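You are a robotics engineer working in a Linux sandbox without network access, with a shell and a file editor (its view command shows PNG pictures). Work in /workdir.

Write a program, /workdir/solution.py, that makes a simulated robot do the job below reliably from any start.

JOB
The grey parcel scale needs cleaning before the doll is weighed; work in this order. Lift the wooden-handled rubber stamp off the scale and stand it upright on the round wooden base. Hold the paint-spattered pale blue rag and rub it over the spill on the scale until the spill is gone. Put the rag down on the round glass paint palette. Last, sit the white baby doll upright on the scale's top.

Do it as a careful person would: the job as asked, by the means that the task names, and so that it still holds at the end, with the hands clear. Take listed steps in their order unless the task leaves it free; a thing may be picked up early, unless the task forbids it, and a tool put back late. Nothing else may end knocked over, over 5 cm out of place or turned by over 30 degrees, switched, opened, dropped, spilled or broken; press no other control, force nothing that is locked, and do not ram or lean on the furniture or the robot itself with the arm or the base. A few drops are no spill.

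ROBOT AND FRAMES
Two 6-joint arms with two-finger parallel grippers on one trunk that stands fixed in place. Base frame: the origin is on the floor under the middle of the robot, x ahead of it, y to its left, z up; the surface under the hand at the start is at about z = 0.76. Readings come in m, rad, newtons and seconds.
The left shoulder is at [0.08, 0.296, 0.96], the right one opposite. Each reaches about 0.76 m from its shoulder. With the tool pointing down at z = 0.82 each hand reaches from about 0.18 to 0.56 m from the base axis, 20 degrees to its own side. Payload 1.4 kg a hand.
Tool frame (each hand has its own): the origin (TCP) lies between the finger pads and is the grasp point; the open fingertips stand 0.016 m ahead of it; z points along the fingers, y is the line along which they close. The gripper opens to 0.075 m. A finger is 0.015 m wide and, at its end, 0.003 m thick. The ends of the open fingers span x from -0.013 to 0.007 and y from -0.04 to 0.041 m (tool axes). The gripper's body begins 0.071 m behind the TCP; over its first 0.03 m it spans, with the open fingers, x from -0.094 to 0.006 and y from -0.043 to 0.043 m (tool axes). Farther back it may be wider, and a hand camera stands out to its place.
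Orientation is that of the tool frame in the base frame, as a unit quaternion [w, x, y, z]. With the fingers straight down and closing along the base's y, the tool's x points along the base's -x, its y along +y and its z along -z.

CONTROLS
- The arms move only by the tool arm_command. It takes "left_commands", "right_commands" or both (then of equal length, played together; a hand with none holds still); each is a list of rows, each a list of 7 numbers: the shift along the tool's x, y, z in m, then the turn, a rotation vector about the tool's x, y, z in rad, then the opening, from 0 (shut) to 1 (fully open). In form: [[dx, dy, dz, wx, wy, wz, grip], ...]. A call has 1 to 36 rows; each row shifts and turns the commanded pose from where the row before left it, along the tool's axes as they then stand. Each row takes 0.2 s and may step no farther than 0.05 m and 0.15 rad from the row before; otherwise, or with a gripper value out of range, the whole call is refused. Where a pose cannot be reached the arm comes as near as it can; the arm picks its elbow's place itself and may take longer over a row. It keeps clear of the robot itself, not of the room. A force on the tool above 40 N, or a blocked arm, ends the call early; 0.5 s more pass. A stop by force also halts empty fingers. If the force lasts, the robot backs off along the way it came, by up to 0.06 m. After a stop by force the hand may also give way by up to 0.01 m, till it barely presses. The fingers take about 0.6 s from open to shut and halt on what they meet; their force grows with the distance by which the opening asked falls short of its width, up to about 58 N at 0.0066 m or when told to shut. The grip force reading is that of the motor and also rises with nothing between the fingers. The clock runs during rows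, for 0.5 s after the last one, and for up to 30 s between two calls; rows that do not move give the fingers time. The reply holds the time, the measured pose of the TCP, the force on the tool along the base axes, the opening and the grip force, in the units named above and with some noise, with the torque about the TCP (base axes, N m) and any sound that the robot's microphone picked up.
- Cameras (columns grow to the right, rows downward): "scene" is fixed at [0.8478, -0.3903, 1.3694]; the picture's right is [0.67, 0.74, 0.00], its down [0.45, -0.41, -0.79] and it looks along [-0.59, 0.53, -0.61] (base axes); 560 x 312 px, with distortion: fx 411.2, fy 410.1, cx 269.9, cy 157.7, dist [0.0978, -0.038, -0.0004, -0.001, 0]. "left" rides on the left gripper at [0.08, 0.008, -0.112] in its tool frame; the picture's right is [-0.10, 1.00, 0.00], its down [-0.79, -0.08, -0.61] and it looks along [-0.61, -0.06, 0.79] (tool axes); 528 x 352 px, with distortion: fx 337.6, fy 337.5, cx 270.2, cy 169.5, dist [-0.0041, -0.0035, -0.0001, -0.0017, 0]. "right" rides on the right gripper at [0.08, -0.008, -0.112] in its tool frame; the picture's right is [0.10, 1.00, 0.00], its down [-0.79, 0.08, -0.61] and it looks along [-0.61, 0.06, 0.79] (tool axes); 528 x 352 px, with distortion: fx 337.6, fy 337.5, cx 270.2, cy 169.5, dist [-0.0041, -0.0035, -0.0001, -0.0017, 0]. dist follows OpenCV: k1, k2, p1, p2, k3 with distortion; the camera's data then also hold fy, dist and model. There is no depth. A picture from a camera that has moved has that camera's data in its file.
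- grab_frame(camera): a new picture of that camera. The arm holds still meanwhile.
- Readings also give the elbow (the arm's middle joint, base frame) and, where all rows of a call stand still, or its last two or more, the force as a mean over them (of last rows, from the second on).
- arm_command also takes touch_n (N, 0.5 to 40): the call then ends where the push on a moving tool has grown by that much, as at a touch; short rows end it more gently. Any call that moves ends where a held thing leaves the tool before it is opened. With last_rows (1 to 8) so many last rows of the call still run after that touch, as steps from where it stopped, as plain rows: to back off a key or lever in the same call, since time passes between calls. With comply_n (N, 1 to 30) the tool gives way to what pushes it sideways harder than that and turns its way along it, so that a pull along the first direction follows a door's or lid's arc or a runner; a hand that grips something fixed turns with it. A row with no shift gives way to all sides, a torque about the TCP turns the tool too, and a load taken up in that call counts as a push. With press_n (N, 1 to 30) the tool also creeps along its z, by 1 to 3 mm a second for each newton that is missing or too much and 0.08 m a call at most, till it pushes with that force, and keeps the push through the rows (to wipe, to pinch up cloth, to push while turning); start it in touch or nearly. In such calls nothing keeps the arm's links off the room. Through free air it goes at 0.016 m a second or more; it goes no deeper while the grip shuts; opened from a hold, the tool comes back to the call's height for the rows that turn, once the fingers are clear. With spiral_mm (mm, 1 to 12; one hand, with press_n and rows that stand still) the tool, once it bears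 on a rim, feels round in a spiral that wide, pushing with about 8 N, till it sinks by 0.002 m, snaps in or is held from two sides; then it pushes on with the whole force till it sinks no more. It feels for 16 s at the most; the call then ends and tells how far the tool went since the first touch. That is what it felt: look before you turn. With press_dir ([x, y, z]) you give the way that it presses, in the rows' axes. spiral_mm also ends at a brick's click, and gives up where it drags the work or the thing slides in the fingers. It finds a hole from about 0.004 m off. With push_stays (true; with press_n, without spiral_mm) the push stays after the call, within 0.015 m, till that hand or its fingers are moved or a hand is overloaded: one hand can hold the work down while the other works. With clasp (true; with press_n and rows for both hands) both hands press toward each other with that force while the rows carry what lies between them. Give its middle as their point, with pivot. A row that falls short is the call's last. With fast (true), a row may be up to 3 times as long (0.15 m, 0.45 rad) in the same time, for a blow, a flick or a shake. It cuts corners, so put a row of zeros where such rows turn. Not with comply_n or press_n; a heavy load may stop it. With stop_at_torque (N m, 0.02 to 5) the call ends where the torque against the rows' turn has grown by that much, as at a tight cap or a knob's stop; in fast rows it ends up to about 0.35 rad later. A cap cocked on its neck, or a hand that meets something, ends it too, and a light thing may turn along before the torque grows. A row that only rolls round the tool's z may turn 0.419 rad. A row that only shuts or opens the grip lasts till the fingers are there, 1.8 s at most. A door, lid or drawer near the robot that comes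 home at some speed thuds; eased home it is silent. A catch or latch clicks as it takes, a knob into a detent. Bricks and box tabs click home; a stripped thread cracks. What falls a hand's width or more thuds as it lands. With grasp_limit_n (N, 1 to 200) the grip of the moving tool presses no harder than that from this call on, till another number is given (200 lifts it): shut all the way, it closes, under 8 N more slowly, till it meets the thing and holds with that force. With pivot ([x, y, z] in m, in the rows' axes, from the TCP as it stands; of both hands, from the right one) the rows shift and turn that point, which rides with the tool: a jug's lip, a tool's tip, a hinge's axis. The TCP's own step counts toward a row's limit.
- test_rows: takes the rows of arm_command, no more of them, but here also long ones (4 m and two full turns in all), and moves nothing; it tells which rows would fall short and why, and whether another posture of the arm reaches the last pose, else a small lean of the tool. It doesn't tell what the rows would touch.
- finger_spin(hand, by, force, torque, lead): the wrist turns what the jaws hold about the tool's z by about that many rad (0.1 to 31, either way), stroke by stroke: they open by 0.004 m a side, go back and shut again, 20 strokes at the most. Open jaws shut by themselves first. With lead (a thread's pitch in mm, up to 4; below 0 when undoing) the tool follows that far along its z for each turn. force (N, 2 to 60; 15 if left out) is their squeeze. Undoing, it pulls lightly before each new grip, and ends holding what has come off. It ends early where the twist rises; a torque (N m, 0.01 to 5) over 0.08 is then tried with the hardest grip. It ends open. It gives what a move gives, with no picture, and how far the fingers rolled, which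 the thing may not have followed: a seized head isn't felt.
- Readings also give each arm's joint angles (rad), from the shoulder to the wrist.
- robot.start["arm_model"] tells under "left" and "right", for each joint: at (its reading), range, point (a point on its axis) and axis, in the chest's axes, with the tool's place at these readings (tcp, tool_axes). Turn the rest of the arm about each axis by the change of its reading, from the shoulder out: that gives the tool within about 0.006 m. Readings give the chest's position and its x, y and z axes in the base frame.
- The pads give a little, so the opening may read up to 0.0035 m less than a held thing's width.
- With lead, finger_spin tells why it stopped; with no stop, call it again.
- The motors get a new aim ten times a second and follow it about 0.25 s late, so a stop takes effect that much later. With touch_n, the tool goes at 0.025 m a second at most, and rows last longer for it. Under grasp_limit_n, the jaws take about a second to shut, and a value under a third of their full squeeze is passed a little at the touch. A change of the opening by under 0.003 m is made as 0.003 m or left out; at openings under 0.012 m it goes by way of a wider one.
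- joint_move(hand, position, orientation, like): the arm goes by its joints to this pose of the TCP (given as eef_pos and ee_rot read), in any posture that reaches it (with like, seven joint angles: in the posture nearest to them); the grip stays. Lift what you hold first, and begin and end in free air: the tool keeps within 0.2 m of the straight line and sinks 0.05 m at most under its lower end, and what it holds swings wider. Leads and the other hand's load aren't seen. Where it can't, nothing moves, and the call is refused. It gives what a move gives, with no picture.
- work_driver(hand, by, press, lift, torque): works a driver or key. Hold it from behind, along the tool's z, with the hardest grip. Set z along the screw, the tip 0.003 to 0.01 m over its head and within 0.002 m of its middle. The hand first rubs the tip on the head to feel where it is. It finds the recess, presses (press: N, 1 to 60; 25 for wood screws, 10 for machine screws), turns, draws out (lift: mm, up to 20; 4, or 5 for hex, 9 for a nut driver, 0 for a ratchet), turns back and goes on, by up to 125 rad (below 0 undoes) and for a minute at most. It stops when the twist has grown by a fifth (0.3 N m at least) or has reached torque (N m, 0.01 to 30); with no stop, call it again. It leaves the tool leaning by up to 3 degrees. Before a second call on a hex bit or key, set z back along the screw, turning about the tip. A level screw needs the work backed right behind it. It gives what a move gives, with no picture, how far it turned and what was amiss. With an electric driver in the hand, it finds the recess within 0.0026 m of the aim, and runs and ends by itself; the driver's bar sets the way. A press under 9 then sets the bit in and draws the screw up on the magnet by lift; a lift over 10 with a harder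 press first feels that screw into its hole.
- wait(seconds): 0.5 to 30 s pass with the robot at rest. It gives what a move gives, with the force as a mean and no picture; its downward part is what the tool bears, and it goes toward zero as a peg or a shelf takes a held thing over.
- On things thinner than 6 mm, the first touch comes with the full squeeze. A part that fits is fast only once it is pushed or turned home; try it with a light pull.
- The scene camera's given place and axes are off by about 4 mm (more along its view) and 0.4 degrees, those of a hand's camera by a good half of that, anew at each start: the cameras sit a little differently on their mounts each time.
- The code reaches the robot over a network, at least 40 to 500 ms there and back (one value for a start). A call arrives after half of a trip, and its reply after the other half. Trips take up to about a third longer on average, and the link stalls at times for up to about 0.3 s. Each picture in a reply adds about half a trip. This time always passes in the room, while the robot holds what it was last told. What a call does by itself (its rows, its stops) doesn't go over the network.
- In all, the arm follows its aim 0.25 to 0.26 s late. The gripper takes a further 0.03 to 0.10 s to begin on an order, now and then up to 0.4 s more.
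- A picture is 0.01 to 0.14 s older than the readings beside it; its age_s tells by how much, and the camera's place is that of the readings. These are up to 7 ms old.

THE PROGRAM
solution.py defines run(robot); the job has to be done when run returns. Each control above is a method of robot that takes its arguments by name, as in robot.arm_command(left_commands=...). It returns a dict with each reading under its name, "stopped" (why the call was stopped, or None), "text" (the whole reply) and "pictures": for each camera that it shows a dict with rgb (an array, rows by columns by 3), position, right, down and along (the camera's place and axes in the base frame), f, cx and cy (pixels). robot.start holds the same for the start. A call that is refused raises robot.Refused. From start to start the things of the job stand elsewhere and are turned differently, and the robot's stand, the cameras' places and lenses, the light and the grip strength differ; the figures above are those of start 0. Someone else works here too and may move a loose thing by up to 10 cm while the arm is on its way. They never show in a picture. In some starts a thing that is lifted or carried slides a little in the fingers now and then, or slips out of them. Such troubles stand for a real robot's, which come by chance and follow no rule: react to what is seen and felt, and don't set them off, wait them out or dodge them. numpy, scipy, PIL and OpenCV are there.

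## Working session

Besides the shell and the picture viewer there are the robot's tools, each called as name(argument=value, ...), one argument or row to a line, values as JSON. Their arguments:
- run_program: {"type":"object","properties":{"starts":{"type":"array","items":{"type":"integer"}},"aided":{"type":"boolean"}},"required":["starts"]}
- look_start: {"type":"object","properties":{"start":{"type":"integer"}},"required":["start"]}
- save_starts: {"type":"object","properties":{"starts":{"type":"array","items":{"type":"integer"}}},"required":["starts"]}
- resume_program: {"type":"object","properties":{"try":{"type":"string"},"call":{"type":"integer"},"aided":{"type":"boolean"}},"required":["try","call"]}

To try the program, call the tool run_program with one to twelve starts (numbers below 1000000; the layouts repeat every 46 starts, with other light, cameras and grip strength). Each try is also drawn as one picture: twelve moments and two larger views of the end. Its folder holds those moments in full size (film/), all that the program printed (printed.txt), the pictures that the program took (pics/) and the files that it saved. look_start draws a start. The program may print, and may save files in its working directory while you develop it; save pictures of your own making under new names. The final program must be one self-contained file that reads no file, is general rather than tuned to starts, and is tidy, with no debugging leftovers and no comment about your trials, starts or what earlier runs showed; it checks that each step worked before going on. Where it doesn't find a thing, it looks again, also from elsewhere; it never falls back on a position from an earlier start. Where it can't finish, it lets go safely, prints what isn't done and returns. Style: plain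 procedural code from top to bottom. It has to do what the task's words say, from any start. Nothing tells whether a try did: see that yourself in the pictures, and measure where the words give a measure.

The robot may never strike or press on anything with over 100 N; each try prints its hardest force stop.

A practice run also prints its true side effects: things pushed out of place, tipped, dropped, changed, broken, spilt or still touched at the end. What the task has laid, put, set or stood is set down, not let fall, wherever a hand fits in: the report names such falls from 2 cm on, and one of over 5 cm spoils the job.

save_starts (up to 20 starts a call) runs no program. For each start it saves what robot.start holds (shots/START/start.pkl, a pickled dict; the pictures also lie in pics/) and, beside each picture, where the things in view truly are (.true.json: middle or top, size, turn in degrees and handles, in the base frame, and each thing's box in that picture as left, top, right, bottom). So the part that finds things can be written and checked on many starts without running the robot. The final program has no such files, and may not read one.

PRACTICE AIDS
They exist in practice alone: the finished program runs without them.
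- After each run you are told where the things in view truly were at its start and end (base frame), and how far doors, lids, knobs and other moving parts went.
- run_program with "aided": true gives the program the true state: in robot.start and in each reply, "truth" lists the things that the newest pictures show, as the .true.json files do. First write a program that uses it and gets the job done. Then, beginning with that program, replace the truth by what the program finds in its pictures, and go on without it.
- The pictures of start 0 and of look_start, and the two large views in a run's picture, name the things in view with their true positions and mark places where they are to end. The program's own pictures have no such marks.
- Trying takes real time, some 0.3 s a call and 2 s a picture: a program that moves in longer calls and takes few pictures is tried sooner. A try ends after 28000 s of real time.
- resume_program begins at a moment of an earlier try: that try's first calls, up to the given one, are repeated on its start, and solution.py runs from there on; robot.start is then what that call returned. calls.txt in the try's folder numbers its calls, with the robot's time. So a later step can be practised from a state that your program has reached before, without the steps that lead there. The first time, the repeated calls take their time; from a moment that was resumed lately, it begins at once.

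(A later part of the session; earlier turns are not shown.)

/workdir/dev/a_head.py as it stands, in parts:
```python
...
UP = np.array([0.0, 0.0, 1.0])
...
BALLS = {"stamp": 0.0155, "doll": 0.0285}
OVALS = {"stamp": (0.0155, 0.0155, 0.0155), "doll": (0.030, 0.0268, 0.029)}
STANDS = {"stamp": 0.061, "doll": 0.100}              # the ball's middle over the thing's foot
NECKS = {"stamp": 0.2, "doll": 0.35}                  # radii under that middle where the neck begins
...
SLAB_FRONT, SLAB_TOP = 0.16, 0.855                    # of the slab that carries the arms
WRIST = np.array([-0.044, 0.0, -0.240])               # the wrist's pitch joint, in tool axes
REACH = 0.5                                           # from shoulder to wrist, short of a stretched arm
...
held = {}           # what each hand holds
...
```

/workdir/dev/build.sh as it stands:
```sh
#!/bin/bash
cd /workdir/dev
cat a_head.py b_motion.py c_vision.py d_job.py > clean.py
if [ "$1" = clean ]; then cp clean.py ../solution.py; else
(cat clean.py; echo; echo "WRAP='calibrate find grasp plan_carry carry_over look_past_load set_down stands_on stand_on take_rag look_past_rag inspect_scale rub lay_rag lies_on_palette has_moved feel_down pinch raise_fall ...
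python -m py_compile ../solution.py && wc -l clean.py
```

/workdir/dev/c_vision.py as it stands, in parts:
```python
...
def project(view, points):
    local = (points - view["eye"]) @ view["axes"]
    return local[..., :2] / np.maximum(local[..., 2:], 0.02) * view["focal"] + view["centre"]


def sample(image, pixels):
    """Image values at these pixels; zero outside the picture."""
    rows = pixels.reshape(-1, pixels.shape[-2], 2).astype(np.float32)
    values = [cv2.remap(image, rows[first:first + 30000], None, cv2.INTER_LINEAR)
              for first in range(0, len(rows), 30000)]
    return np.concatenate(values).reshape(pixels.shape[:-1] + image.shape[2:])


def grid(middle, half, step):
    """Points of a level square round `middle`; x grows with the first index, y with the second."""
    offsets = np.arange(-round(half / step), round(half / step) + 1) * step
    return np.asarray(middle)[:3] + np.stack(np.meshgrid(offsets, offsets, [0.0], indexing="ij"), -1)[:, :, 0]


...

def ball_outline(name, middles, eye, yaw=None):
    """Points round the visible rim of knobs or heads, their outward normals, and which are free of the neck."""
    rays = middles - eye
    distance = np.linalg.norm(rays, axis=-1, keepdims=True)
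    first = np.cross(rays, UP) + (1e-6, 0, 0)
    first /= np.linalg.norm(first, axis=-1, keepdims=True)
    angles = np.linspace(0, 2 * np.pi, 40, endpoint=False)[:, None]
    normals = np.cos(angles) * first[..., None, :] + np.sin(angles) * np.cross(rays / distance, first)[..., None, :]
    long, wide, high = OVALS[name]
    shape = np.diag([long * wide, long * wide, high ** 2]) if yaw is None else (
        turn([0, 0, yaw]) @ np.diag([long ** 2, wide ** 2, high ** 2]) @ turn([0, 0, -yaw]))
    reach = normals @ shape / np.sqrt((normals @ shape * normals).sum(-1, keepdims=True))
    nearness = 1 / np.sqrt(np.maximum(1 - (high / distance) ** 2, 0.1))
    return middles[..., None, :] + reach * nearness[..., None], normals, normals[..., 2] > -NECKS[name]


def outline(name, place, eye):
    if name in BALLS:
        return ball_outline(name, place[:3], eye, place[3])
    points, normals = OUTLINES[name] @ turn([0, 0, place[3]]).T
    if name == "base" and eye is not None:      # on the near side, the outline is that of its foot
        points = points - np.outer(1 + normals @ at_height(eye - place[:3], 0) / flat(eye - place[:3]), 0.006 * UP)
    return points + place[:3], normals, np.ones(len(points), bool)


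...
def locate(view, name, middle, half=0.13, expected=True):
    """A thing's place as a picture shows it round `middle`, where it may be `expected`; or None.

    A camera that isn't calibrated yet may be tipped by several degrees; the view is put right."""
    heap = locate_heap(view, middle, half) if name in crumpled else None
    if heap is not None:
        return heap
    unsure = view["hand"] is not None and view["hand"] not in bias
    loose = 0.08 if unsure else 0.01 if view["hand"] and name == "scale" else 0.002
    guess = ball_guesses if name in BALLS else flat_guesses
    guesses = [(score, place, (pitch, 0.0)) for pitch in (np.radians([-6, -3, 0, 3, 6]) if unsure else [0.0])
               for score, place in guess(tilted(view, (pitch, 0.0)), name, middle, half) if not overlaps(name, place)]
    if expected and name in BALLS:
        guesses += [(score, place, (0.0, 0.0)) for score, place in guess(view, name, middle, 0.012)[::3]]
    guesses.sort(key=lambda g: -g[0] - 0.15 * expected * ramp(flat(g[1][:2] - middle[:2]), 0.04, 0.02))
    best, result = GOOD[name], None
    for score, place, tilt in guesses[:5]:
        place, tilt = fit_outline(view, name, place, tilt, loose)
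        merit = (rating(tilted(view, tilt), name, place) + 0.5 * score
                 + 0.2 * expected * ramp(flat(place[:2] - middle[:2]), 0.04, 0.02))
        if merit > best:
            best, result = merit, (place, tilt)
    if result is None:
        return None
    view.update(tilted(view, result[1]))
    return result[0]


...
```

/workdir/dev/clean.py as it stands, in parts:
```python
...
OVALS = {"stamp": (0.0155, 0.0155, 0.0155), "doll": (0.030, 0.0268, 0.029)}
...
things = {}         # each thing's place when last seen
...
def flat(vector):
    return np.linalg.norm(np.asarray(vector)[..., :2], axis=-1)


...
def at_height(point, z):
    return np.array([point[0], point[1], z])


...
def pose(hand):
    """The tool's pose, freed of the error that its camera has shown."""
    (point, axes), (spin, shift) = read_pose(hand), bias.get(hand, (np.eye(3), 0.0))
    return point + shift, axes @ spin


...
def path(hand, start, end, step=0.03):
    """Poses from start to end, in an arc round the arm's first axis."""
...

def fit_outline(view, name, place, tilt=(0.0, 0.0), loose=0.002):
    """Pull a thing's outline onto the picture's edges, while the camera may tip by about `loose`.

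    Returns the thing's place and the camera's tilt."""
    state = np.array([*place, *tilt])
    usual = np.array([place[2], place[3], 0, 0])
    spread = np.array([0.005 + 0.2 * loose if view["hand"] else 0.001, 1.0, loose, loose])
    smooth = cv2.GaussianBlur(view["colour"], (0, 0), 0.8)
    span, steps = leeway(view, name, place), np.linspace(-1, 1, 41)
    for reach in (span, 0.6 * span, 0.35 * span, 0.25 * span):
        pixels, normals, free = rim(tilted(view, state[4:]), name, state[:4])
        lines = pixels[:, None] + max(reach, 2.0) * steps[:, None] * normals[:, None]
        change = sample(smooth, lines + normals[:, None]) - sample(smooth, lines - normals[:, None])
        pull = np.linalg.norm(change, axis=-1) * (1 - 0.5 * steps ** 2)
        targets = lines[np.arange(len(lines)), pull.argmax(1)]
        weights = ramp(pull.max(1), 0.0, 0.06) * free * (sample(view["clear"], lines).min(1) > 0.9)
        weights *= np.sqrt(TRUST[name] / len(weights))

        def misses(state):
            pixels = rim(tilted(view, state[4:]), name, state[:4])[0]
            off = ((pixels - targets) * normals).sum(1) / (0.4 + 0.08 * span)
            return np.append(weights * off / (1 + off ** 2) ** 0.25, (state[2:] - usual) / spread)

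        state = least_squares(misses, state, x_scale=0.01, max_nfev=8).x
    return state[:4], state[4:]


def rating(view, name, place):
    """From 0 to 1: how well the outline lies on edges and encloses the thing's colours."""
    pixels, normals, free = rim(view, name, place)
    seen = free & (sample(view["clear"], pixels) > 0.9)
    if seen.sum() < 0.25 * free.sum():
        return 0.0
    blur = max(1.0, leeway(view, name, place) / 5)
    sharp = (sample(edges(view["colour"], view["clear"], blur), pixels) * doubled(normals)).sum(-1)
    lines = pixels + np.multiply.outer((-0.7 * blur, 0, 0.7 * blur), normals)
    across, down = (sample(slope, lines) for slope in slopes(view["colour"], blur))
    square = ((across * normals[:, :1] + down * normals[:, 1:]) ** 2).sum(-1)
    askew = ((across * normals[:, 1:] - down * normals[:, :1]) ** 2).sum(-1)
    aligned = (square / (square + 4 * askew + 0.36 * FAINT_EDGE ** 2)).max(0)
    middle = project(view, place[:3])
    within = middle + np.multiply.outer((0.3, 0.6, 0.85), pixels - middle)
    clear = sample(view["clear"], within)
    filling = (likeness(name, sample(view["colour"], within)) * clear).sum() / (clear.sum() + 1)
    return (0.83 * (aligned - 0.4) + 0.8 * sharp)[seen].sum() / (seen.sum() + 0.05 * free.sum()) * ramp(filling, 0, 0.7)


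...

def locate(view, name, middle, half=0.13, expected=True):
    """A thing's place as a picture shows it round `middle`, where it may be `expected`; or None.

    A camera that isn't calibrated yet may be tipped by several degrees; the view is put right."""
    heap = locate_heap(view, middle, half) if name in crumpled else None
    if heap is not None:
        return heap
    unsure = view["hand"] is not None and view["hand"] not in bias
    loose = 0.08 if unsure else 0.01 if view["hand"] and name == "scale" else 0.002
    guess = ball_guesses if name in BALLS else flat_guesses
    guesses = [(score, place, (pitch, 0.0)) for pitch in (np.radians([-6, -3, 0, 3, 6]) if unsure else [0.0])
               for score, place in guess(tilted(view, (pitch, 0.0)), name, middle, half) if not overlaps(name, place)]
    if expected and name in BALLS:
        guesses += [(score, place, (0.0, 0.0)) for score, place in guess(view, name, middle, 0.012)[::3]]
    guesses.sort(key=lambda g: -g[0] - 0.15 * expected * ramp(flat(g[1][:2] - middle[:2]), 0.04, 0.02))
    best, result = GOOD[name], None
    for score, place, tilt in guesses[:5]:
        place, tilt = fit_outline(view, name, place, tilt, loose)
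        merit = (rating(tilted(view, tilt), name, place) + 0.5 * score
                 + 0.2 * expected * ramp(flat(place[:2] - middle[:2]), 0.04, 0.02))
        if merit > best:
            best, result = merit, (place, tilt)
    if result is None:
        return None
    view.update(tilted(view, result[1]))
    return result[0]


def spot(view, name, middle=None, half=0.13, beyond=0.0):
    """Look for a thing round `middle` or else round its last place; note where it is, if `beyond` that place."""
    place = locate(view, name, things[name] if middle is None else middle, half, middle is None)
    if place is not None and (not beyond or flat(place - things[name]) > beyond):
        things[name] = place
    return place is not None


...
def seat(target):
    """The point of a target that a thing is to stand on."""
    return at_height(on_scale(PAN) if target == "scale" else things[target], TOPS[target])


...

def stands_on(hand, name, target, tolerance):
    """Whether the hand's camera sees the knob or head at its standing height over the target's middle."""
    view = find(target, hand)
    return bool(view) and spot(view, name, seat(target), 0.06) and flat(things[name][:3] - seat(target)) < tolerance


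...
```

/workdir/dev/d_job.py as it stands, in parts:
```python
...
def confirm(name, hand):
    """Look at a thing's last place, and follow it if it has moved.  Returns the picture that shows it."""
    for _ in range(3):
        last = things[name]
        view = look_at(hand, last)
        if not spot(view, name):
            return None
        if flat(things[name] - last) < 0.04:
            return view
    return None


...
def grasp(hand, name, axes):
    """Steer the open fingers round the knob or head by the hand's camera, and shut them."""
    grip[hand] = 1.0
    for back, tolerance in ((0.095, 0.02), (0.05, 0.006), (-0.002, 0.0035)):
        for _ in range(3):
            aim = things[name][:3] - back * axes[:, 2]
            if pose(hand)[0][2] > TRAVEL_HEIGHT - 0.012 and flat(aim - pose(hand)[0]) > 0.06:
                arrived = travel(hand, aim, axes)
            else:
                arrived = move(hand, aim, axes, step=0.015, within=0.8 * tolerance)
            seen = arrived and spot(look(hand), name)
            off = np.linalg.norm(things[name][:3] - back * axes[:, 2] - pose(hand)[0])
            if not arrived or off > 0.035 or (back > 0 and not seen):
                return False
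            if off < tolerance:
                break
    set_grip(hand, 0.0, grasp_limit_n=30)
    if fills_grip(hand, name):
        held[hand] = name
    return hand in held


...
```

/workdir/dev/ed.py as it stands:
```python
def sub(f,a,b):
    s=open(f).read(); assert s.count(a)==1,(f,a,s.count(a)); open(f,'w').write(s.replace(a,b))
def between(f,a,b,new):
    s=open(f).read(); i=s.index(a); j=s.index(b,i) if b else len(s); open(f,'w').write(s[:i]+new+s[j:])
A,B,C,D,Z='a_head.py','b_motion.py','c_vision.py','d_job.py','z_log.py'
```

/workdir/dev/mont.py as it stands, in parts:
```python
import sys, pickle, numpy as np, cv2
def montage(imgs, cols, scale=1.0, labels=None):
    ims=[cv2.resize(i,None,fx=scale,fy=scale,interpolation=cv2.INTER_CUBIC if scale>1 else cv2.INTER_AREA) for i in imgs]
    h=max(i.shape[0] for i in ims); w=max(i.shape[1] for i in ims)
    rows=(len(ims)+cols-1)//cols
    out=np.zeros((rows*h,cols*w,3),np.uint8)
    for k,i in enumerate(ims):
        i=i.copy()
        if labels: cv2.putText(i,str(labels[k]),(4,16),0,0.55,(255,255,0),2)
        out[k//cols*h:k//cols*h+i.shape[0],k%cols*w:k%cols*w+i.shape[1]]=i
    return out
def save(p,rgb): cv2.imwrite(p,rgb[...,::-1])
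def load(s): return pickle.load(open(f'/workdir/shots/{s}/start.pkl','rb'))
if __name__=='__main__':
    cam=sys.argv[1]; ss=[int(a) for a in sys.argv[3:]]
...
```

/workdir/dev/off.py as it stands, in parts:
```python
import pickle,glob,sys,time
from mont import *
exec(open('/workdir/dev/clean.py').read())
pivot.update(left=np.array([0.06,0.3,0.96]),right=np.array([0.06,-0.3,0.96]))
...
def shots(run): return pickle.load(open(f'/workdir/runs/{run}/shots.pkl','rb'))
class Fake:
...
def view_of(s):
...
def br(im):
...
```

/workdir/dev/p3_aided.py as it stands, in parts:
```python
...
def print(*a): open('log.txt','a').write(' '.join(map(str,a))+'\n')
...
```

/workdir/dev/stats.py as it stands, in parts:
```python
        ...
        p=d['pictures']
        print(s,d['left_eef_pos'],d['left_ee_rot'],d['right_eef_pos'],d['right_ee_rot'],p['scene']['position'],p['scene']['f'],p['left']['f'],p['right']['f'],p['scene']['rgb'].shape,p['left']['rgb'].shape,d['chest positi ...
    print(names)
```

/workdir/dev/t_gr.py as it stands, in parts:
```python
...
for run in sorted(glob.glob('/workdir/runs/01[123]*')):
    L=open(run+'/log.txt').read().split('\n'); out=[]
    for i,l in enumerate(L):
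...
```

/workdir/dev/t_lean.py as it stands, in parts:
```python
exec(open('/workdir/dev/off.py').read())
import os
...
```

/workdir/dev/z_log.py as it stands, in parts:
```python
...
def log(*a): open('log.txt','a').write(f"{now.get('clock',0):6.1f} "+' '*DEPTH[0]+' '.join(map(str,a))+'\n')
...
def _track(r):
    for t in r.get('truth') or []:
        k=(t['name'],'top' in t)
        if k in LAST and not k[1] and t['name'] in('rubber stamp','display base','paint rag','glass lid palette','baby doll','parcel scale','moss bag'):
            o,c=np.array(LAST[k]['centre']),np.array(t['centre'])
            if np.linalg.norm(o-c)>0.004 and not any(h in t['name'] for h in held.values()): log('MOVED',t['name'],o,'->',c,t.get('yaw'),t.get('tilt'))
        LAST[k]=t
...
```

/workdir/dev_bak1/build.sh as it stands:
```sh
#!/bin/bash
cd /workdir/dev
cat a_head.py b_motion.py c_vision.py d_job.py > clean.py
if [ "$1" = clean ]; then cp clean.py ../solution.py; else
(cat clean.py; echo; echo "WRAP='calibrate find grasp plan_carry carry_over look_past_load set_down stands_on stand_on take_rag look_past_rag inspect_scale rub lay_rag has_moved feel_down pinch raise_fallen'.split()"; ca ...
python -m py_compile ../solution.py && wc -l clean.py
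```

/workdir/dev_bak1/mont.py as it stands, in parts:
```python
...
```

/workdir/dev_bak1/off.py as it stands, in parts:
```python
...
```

```bash
cd /workdir/dev && cat > t_head.py <<'EOF'
exec(open('/workdir/dev/off.py').read())
import os
YAW={'470':46,'57':130,'104':134,'151':-108,'198':-75,'245':-147,'292':32,'339':-52,'386':-44,'433':144}
src=open('clean.py').read(); fo=src[src.index('def fit_outline('):src.index('def rating(')]
exec(fo.replace('def fit_outline','def fit_fixed').replace("0.005 + 0.2 * loose if view[\"hand\"] else 0.001, 1.0,","0.03, 0.001,"))
O0=OVALS['doll']; R=[]
for run in sorted(glob.glob('/workdir/runs/01[23]*')):
    S=shots(os.path.basename(run)); n=run.split('start')[1]; rows=[]
    for i,s in enumerate(S):
        if s['tag'].endswith('grasp') and 'doll' in s['things'] and flat(s['things']['doll'][:3]-s['r']['right_eef_pos'])<0.08 and flat(s['things']['stamp'][:3]-s['r']['right_eef_pos'])>0.1:
            if n=='470' and i>40: continue
            yaw=np.radians(YAW[n] if '013' in run else [t for t in s['truth'] if t['name']=='baby doll'][0]['yaw'])
            v=view_of(s); last=things['doll'].copy(); OVALS['doll']=O0; a=locate(dict(v),'doll',last)
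            if a is None: continue
            ray=a[:3]-v['eye']; d=np.linalg.norm(ray); ray/=d
            refs=[]
            for dy in (0,np.pi/2):
              C=[fit_fixed(v,'doll',np.r_[a[:3]+k*ray*d,yaw+dy])[0] for k in (-0.08,-0.04,0,0.04,0.08)]
              refs.append(max(((rating(v,'doll',c),c) for c in C),key=lambda x:x[0]))
            OVALS['doll']=(0.0284,0.0284,0.029); b=locate(dict(v),'doll',last); OVALS['doll']=O0
            z=lambda p: 99 if p is None else int(round(1e3*(p[2]-0.86)))
            rows.append(f"[{z(a):3d}{z(b):3d} |{z(refs[0][1]):3d} {refs[0][0]:.2f}|{z(refs[1][1]):3d} {refs[1][0]:.2f}]")
    if rows: print(os.path.basename(run)[:14].ljust(14),' '.join(rows[:5]))
EOF
python t_head.py
```

```text
012_start46006 [  1 -2 | -9 0.76|  0 0.77] [ -6 -3 | -7 0.70| -2 0.72] [  1 -3 | -7 0.71| -2 0.71] [  1 -3 | -8 0.69| -2 0.68] [ -5 -4 | -5 0.69| -1 0.80]
012_start4604  [ -7  2 |  3 0.56| -1 0.76] [  7  2 |  3 0.44|  1 0.57] [ -4  2 |  0 0.48| -1 0.67] [ -1  2 |  3 0.36|  2 0.51] [  2 -2 |  7 0.62|  1 0.63]
012_start462   [ -6 -4 | -8 0.80|  3 0.74] [ -6 -3 | -7 0.78|  3 0.73] [ -5 -3 | -6 0.81|  0 0.72] [ -2 -2 | -2 0.41|  0 0.47] [ -2 -1 |  1 0.33|  5 0.55]
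012_start9205  [-10 -5 | -5 0.81| -6 0.88] [ -8 -5 | -4 0.75| -6 0.78] [ -4 -3 |  1 0.52| -3 0.47] [ -6 -4 | -4 0.64| -4 0.69] [ -4 -4 |  1 0.57|  0 0.50]
012_start923   [ -8 -6 |-13 0.74|-10 0.73] [ -8 -5 |-12 0.68| -9 0.74] [ -8 -4 | -6 0.50| -7 0.58]
013_start104   [ -8 -6 |-12 0.79|  0 0.77] [ -9 -6 | -9 0.77| -1 0.67] [  0 -3 | -4 0.92| -1 0.84] [ -5 -3 | -6 0.74|  0 0.73] [ -4 -3 | -4 0.75| -1 0.56]
013_start151   [ -1  1 |  5 0.61| -6 0.72] [ -5  1 |  5 0.45| -4 0.58] [ -1  1 |  4 0.52| -3 0.51] [ -5  1 |  4 0.53| -4 0.56] [ -6 -4 |  3 0.63| -4 0.74]
013_start198   [ -8 -7 |-11 0.64| -3 0.74] [ -8 -5 | -8 0.61| -2 0.62] [ -6 -2 | -5 0.66| -2 0.69] [ -5 -4 | -4 0.74| -2 0.72]
013_start245   [ -8 -9 | -4 0.75|-15 0.82] [-10-10 | -7 0.58|-13 0.67] [ -8 -8 | -7 0.57|-10 0.56]
013_start292   [ -9 -6 | -1 0.74|-10 0.84] [ -7 -7 | -4 0.68|-13 0.68] [ -5 -4 | -2 0.63| -6 0.66] [ -6 -4 | -2 0.63| -6 0.61] [ -5 -4 | -2 0.63| -4 0.58]
013_start339   [  1 -7 |-12 0.76|  0 0.73] [  0 -6 |-10 0.71|  0 0.71] [  1 -6 |-10 0.70| -1 0.66] [  1 -5 | -6 0.80| -2 0.80]
013_start386   [ -8 -6 |-12 0.74| -1 0.76] [ -9 -5 | -9 0.65| -2 0.71] [ -6 -5 | -8 0.73| -1 0.72] [ -8 -5 | -8 0.67| -1 0.75] [ -3 -3 | -4 0.57| -1 0.53]
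013_start433   [ -9 -5 |-10 0.77|  3 0.77] [ -8 -5 | -9 0.75|  4 0.74] [  0  0 | -5 0.60|  4 0.49] [  0  0 | -6 0.61|  4 0.52] [ -2  0 | -2 0.81|  7 0.64]
013_start470   [ -6 -7 | -6 0.56|-17 0.69] [ -7  0 |-13 0.56| -4 0.71] [ -7 -6 |  5 0.59| -5 0.70] [  1 -8 | -6 0.59| -1 0.61] [  2  0 | -2 0.61|  3 0.83]
013_start57    [  2 -5 | -9 0.70|  4 0.73] [  2 -3 | -5 0.65|  3 0.69] [ -4 -2 | -3 0.85|  2 0.71] [ -5  0 | -3 0.77|  3 0.62]
```

```bash
cd /workdir/dev && cat > t_circ.py <<'EOF'
exec(open('/workdir/dev/off.py').read())
import os,re
src=open('clean.py').read(); body=src[src.index('def locate('):src.index('def spot(')]
exec(body.replace("        if merit > best:","        MER.append((merit,place))\n        if merit > best:")); MER=[]
O0=OVALS['doll']; out={0:[],1:[]}
for run in sorted(glob.glob('/workdir/runs/01[23]*')):
    S=shots(os.path.basename(run))
    for l in open(run+'/log.txt'):
        m=re.search(r'(spot|MISS) doll #(\d+) (\w+)',l)
        if not m or m.group(3)=='scene': continue
        s=S[int(m.group(2))]; row=[]
        for k,o in enumerate((O0,(0.0284,0.0284,0.029))):
            v=view_of(s); OVALS['doll']=o; MER.clear()
            if 'stands_on' in s['tag']: spot(v,'scale'); p=locate(v,'doll',seat('scale'),0.06,False)
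            elif 'doll' in things: p=locate(v,'doll',things['doll'])
            else: continue
            best=max(MER,key=lambda x:x[0],default=(0,None)); other=max([a for a,q in MER if flat(q-best[1])>0.025],default=0)
            out[k].append((best[0],other,s['tag'],os.path.basename(run),m.group(2),m.group(1)))
for k in out:
    print(k,[ (round(float(a),2),t[-5:],r,i,w) for a,b,t,r,i,w in sorted(out[k])[:9]]); print('  pct',np.percentile([o[0] for o in out[k]],[10,25,50]).round(2),'other',sorted([round(float(o[1]),2) for o in out[k]])[-8:])
EOF
time python t_circ.py
```

```text
0 [(0.01, 'find', '012_start462', '12', 'spot'), (0.01, 'find', '012_start462', '10', 'MISS'), (0.11, 'find', '012_start462', '11', 'MISS'), (0.33, 'find', '012_start462', '9', 'MISS'), (0.45, 'find', '012_start462', '8', 'MISS'), (0.51, 'find', '012_start462', '7', 'MISS'), (0.63, 'find', '012_start462', '6', 'MISS'), (0.71, 'grasp', '013_start245', '39', 'MISS'), (0.81, 'grasp', '012_start9205', '38', 'spot')]
  pct [0.86 0.99 1.09] other [0.95, 0.96, 0.97, 0.97, 0.98, 1.0, 1.02, 1.06]
1 [(0.01, 'find', '012_start462', '12', 'spot'), (0.01, 'find', '012_start462', '10', 'MISS'), (0.12, 'find', '012_start462', '11', 'MISS'), (0.36, 'find', '012_start462', '9', 'MISS'), (0.43, 'find', '012_start462', '7', 'MISS'), (0.52, 'find', '012_start462', '8', 'MISS'), (0.65, 'find', '012_start462', '6', 'MISS'), (0.78, 'grasp', '013_start245', '39', 'MISS'), (0.82, 'grasp', '012_start9205', '38', 'spot')]
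  pct [0.88 1.01 1.1 ] other [0.89, 0.9, 0.93, 0.97, 0.97, 0.97, 0.98, 1.07]
real	4m12.421s
user	3m59.148s
sys	0m11.923s
```

```bash
cd /workdir/dev && python - <<'EOF'
from ed import *
between(C,'def ball_outline(','def outline(','''def ball_outline(name, middles, eye):
    """Points round the visible rim of knobs or heads, their outward normals, and which are free of the neck."""
    rays = middles - eye
    distance = np.linalg.norm(rays, axis=-1, keepdims=True)
    first = np.cross(rays, UP) + (1e-6, 0, 0)
    first /= np.linalg.norm(first, axis=-1, keepdims=True)
    angles = np.linspace(0, 2 * np.pi, 40, endpoint=False)[:, None]
    normals = np.cos(angles) * first[..., None, :] + np.sin(angles) * np.cross(rays / distance, first)[..., None, :]
    radius = BALLS[name] / np.sqrt(np.maximum(1 - (BALLS[name] / distance) ** 2, 0.1))
    return middles[..., None, :] + normals * radius[..., None], normals, normals[..., 2] > -NECKS[name]


''')
sub(C,"return ball_outline(name, place[:3], eye, place[3])","return ball_outline(name, place[:3], eye)")
sub(A,'''OVALS = {"stamp": (0.0155, 0.0155, 0.0155), "doll": (0.030, 0.0268, 0.029)}
''','')
sub(C,'''    loose = 0.08 if unsure else 0.01 if view["hand"] and name == "scale" else 0.002
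''','''    leaning = held.get(view["hand"]) in BALLS
    loose = 0.08 if unsure else 0.06 if leaning else 0.01 if view["hand"] and name == "scale" else 0.002
''')
sub(D,'''        for _ in range(3):
            aim = things[name][:3] - back * axes[:, 2]
''','''        short = axes @ (PAD[0], 0.0, back)
        for _ in range(3):
            aim = things[name][:3] - short
''')
sub(D,"off = np.linalg.norm(things[name][:3] - back * axes[:, 2] - pose(hand)[0])","off = np.linalg.norm(things[name][:3] - short - pose(hand)[0])")
sub(D,"(PAD[0], 0.0, back)","(PAD_X, 0.0, back)")
sub(A,'''WRIST = np.array''','''PAD_X = -0.003                                        # the middle of the finger pads, along the tool's x
WRIST = np.array''')
EOF
./build.sh; cat > v_end.py <<'EOF'
exec(open('/workdir/dev/off.py').read())
import os
ims=[];labs=[];ims2=[]
for run in sorted(glob.glob('/workdir/runs/'+sys.argv[1]+'*')):
    S=shots(os.path.basename(run))
    for tag,name,half,out in (('lies_on_palette','palette',0.13,ims),('inspect_scale/find','scale',0.13,ims2)):
        L=[s for s in S if s['tag'].endswith(tag)]
        if not L: out.append(np.zeros((201,201,3),np.uint8)); continue
        s=L[-1]; v=view_of(s); px=project(v,grid(at_height(things[name],0.778),half,half/100))
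        out.append(br(sample(s['pic']['rgb'],px))[::-1,::-1].copy())
    labs.append(run.split('start')[1])
n=len(ims); k=min(n,6); A=[];B=[]
for i in range(0,n,k):
    pad=[np.zeros_like(ims[0])]*(k-len(ims[i:i+k])); A+=ims[i:i+k]+pad+ims2[i:i+k]+pad; B+=(labs[i:i+k]+['']*len(pad))*2
save('/workdir/dev/m2.png',montage(A,k,1.0,B))
EOF
python v_end.py 013
```

```text
1061 clean.py
```

View /workdir/dev/m2.png

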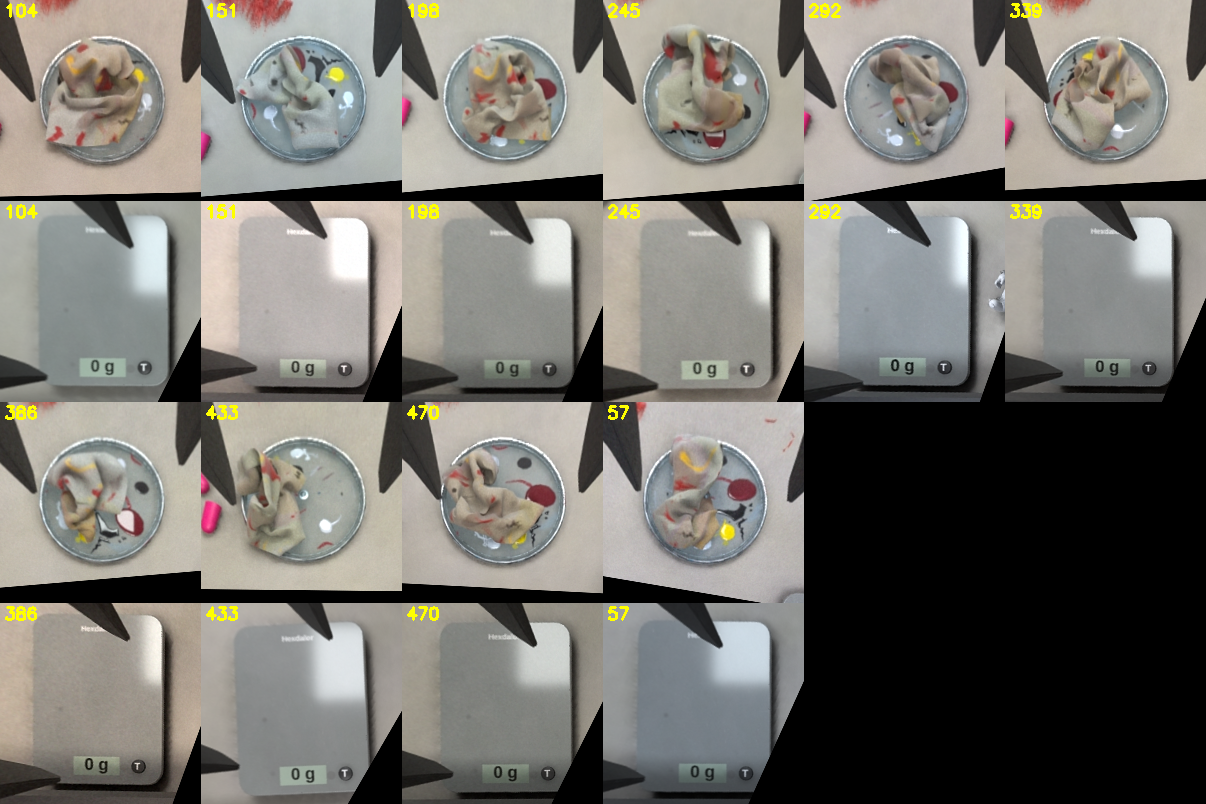

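run_program(
  starts=[506,553,600,647,694,741,788,835,882,929,1208,1301],
)

```text
start 506: the program ran to its end; ended at 237 s after 170 calls; force stops 0; side effects: none; picture: runs/014_start506/film.png
truly, at the start (base frame, m): rubber stamp middle [0.349, 0.114, 0.817], turned -11.0 degrees; display base top [0.501, -0.034, 0.771], turned 106.0 degrees; paint rag middle [0.253, 0.358, 0.761], its own corners [[0.143, 0.451, 0.761], [0.158, 0.254, 0.761], [0.356, 0.268, 0.761], [0.341, 0.465, 0.761]], 100% lying open; glass lid palette middle [0.493, 0.36, 0.768], turned -159.0 degrees; baby doll middle [0.23, -0.223, 0.795], turned -106.0 degrees; parcel scale pan top [0.298, 0.12, 0.778], turned -90.0 degrees; parcel scale middle [0.28, 0.12, 0.769], turned -90.0 degrees; doll left arm middle [0.257, -0.195, 0.805], turned to -0.0 degrees (shut 0.0, open 60.0); doll head middle [0.232, -0.224, 0.86], turned to -0.0 degrees (shut 0.0, open 90.0); doll left leg middle [0.267, -0.207, 0.771], turned to -0.0 degrees (shut 0.0, open 80.0); display base middle [0.501, -0.034, 0.766], turned 106.0 degrees; doll right arm middle [0.238, -0.262, 0.805], turned to -0.0 degrees (shut 0.0, open 60.0); doll right leg middle [0.253, -0.256, 0.771], turned to -0.0 degrees (shut 0.0, open 80.0); moss bag middle [0.529, 0.09, 0.77]; silicone finger cap middle [0.448, 0.507, 0.767], turned 161.0 degrees; silicone finger cap middle [0.5, 0.523, 0.767], turned -137.0 degrees
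truly, at the end (base frame, m): rubber stamp middle [0.495, -0.037, 0.811], turned -35.0 degrees; display base top [0.501, -0.034, 0.771], turned 106.0 degrees; paint rag middle [0.473, 0.375, 0.786], its own corners [[0.508, 0.395, 0.775], [0.459, 0.395, 0.774], [0.489, 0.332, 0.776], [0.456, 0.42, 0.77]], 24% lying open; glass lid palette middle [0.493, 0.36, 0.768], turned -159.0 degrees; baby doll middle [0.303, 0.114, 0.813], turned -85.0 degrees; silicone finger cap middle [0.448, 0.507, 0.767], turned 161.0 degrees; doll left arm middle [0.318, 0.15, 0.823], turned to -0.0 degrees (shut 0.0, open 60.0); silicone finger cap middle [0.5, 0.523, 0.767], turned -137.0 degrees; doll head middle [0.305, 0.114, 0.878], turned to -0.0 degrees (shut 0.0, open 90.0); doll left leg middle [0.331, 0.142, 0.789], turned to 0.0 degrees (shut 0.0, open 80.0); parcel scale middle [0.28, 0.12, 0.769], turned -90.0 degrees; silicone finger cap middle [0.53, 0.601, 0.767], turned -161.0 degrees; doll right arm middle [0.324, 0.081, 0.823], turned to -0.0 degrees (shut 0.0, open 60.0); doll right leg middle [0.336, 0.092, 0.789], turned to 0.0 degrees (shut 0.0, open 80.0); glue gun trigger middle [0.563, 0.649, 0.777], turned to -0.0 degrees (shut 0.0, open 17.0); parcel scale tare button middle [0.194, 0.065, 0.779], slid to -0.0 (shut 0.0, open 0.002)
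truly, parts that move: doll left arm turns from 0 (shut) to 60 (open) degrees: -0 at the start, -0 to -0 on the way, -0 at the end; doll head turns from 0 (shut) to 90 (open) degrees: -0 at the start, -0 to -0 on the way, -0 at the end; doll left leg turns from 0 (shut) to 80 (open) degrees: -0 at the start, -0 to -0 on the way, 0 at the end; doll right arm turns from 0 (shut) to 60 (open) degrees: -0 at the start, -0 to -0 on the way, -0 at the end; doll right leg turns from 0 (shut) to 80 (open) degrees: -0 at the start, -0 to -0 on the way, 0 at the end; glue gun trigger turns from 0 (shut) to 17 (open) degrees: -0 at the start, -0 to -0 on the way, -0 at the end; parcel scale tare button slides from 0 (shut) to 2 (open) mm: -0 at the start, -0 to -0 on the way, -0 at the end
Done: find the things
Done: stand the stamp on the wooden base
Done: wipe the spill off the scale
Done: put the rag on the palette
Done: sit the doll on the scale

start 553: the program ran to its end; ended at 252 s after 171 calls; force stops 0; side effects: none; picture: runs/014_start553/film.png
truly, at the start (base frame, m): rubber stamp middle [0.347, 0.186, 0.817], turned -154.0 degrees; display base top [0.509, -0.013, 0.771], turned 155.0 degrees; paint rag middle [0.253, 0.408, 0.761], its own corners [[0.143, 0.501, 0.761], [0.158, 0.304, 0.761], [0.356, 0.318, 0.761], [0.341, 0.515, 0.761]], 100% lying open; glass lid palette middle [0.486, 0.399, 0.768], turned 27.0 degrees; baby doll middle [0.287, -0.097, 0.795], turned 143.0 degrees; parcel scale pan top [0.298, 0.17, 0.778], turned -90.0 degrees; doll head middle [0.286, -0.099, 0.86], turned to -0.0 degrees (shut 0.0, open 90.0); doll right arm middle [0.248, -0.091, 0.805], turned to -0.0 degrees (shut 0.0, open 60.0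); parcel scale middle [0.28, 0.17, 0.769], turned -90.0 degrees; doll left arm middle [0.304, -0.133, 0.805], turned to -0.0 degrees (shut 0.0, open 60.0); doll right leg middle [0.248, -0.106, 0.771], turned to 0.0 degrees (shut 0.0, open 80.0); doll left leg middle [0.289, -0.137, 0.771], turned to -0.0 degrees (shut 0.0, open 80.0); display base middle [0.509, -0.013, 0.766], turned 155.0 degrees; moss bag middle [0.529, 0.14, 0.77]; silicone finger cap middle [0.448, 0.557, 0.767], turned 161.0 degrees; glue trimming middle [0.602, 0.238, 0.761], its own corners [[0.588, 0.25, 0.761], [0.603, 0.232, 0.761], [0.614, 0.23, 0.761], [0.616, 0.237, 0.761]], 100% lying open
truly, at the end (base frame, m): rubber stamp middle [0.508, -0.013, 0.811], turned 180.0 degrees; display base top [0.509, -0.013, 0.771], turned 155.0 degrees; paint rag middle [0.478, 0.406, 0.786], its own corners [[0.48, 0.43, 0.776], [0.48, 0.352, 0.775], [0.452, 0.403, 0.781], [0.474, 0.454, 0.773]], 23% lying open; glass lid palette middle [0.486, 0.399, 0.768], turned 27.0 degrees; baby doll middle [0.303, 0.177, 0.813], turned 165.0 degrees; parcel scale pan top [0.298, 0.17, 0.778], turned -90.0 degrees; doll head middle [0.302, 0.175, 0.878], turned to 0.1 degrees (shut 0.0, open 90.0); doll right arm middle [0.265, 0.169, 0.823], turned to -0.0 degrees (shut 0.0, open 60.0); silicone finger cap middle [0.448, 0.557, 0.767], turned 161.0 degrees; parcel scale middle [0.28, 0.17, 0.769], turned -90.0 degrees; doll left arm middle [0.332, 0.15, 0.823], turned to -0.0 degrees (shut 0.0, open 60.0); doll right leg middle [0.27, 0.154, 0.789], turned to 0.0 degrees (shut 0.0, open 80.0); doll left leg middle [0.319, 0.14, 0.789], turned to 0.0 degrees (shut 0.0, open 80.0); silicone finger cap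 middle [0.5, 0.573, 0.767], turned -137.0 degrees; parcel scale tare button middle [0.194, 0.115, 0.779], slid to -0.0 (shut 0.0, open 0.002); silicone finger cap middle [0.53, 0.651, 0.767], turned -161.0 degrees
truly, parts that move: doll head turns from 0 (shut) to 90 (open) degrees: -0 at the start, -0 to 0.1 on the way, 0.1 at the end; doll right arm turns from 0 (shut) to 60 (open) degrees: -0 at the start, -0 to -0 on the way, -0 at the end; doll left arm turns from 0 (shut) to 60 (open) degrees: -0 at the start, -0 to -0 on the way, -0 at the end; doll right leg turns from 0 (shut) to 80 (open) degrees: 0 at the start, 0 to 0 on the way, 0 at the end; doll left leg turns from 0 (shut) to 80 (open) degrees: -0 at the start, -0 to -0 on the way, 0 at the end; parcel scale tare button slides from 0 (shut) to 2 (open) mm: -0 at the start, -0 to -0 on the way, -0 at the end; glue gun trigger turns from 0 (shut) to 17 (open) degrees: -0 at the start, -0 to -0 on the way, -0 at the end
Done: find the things
Done: stand the stamp on the wooden base
Done: wipe the spill off the scale
Done: put the rag on the palette
Done: sit the doll on the scale

start 600: the program ran to its end; ended at 230 s after 169 calls; force stops 0; side effects: none; picture: runs/014_start600/film.png
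truly, at the start (base frame, m): rubber stamp middle [0.433, 0.107, 0.817], turned -140.0 degrees; display base top [0.647, -0.09, 0.771], turned -123.0 degrees; paint rag middle [0.353, 0.358, 0.761], its own corners [[0.243, 0.451, 0.761], [0.258, 0.254, 0.761], [0.456, 0.268, 0.761], [0.441, 0.465, 0.761]], 100% lying open; glass lid palette middle [0.585, 0.366, 0.768], turned 14.0 degrees; baby doll middle [0.287, -0.089, 0.795], turned 123.0 degrees; parcel scale pan top [0.398, 0.12, 0.778], turned -90.0 degrees; doll head middle [0.285, -0.09, 0.86], turned to -0.0 degrees (shut 0.0, open 90.0); doll right arm middle [0.253, -0.07, 0.805], turned to -0.0 degrees (shut 0.0, open 60.0); doll left arm middle [0.29, -0.128, 0.805], turned to -0.0 degrees (shut 0.0, open 60.0); parcel scale tare button middle [0.294, 0.065, 0.779], slid to -0.0 (shut 0.0, open 0.002); doll right leg middle [0.247, -0.085, 0.771], turned to -0.0 degrees (shut 0.0, open 80.0); doll left leg middle [0.275, -0.127, 0.771], turned to -0.0 degrees (shut 0.0, open 80.0); parcel scale middle [0.38, 0.12, 0.769], turned -90.0 degrees; moss bag middle [0.629, 0.09, 0.77]; display base middle [0.647, -0.09, 0.766], turned -123.0 degrees; silicone finger cap middle [0.548, 0.507, 0.767], turned 161.0 degrees
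truly, at the end (base frame, m): rubber stamp middle [0.646, -0.092, 0.811], turned -150.0 degrees; display base top [0.647, -0.09, 0.771], turned -123.0 degrees; paint rag middle [0.58, 0.386, 0.788], its own corners [[0.547, 0.348, 0.774], [0.545, 0.359, 0.774], [0.604, 0.398, 0.775], [0.622, 0.432, 0.769]], 25% lying open; glass lid palette middle [0.585, 0.366, 0.768], turned 14.0 degrees; baby doll middle [0.403, 0.125, 0.813], turned 132.0 degrees; parcel scale pan top [0.398, 0.12, 0.778], turned -90.0 degrees; doll right arm middle [0.366, 0.138, 0.823], turned to -0.0 degrees (shut 0.0, open 60.0); doll head middle [0.401, 0.124, 0.878], turned to -0.1 degrees (shut 0.0, open 90.0); silicone finger cap middle [0.548, 0.507, 0.767], turned 161.0 degrees; doll right leg middle [0.363, 0.123, 0.789], turned to 0.0 degrees (shut 0.0, open 80.0); parcel scale middle [0.38, 0.12, 0.769], turned -90.0 degrees; silicone finger cap middle [0.6, 0.523, 0.767], turned -137.0 degrees; doll left arm middle [0.413, 0.087, 0.823], turned to -0.0 degrees (shut 0.0, open 60.0)
truly, parts that move: doll head turns from 0 (shut) to 90 (open) degrees: -0 at the start, -0.1 to -0 on the way, -0.1 at the end; doll right arm turns from 0 (shut) to 60 (open) degrees: -0 at the start, -0 to -0 on the way, -0 at the end; doll left arm turns from 0 (shut) to 60 (open) degrees: -0 at the start, -0 to -0 on the way, -0 at the end; parcel scale tare button slides from 0 (shut) to 2 (open) mm: -0 at the start, -0 to -0 on the way, -0 at the end; doll right leg turns from 0 (shut) to 80 (open) degrees: -0 at the start, -0 to -0 on the way, 0 at the end; doll left leg turns from 0 (shut) to 80 (open) degrees: -0 at the start, -0 to -0 on the way, 0 at the end; glue gun trigger turns from 0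 (shut) to 17 (open) degrees: -0 at the start, -0 to -0 on the way, -0 at the end
Done: find the things
Done: stand the stamp on the wooden base
Done: wipe the spill off the scale
Done: put the rag on the palette
Done: sit the doll on the scale

start 647: the program ran to its end; ended at 221 s after 173 calls; force stops 0; side effects: none; picture: runs/014_start647/film.png
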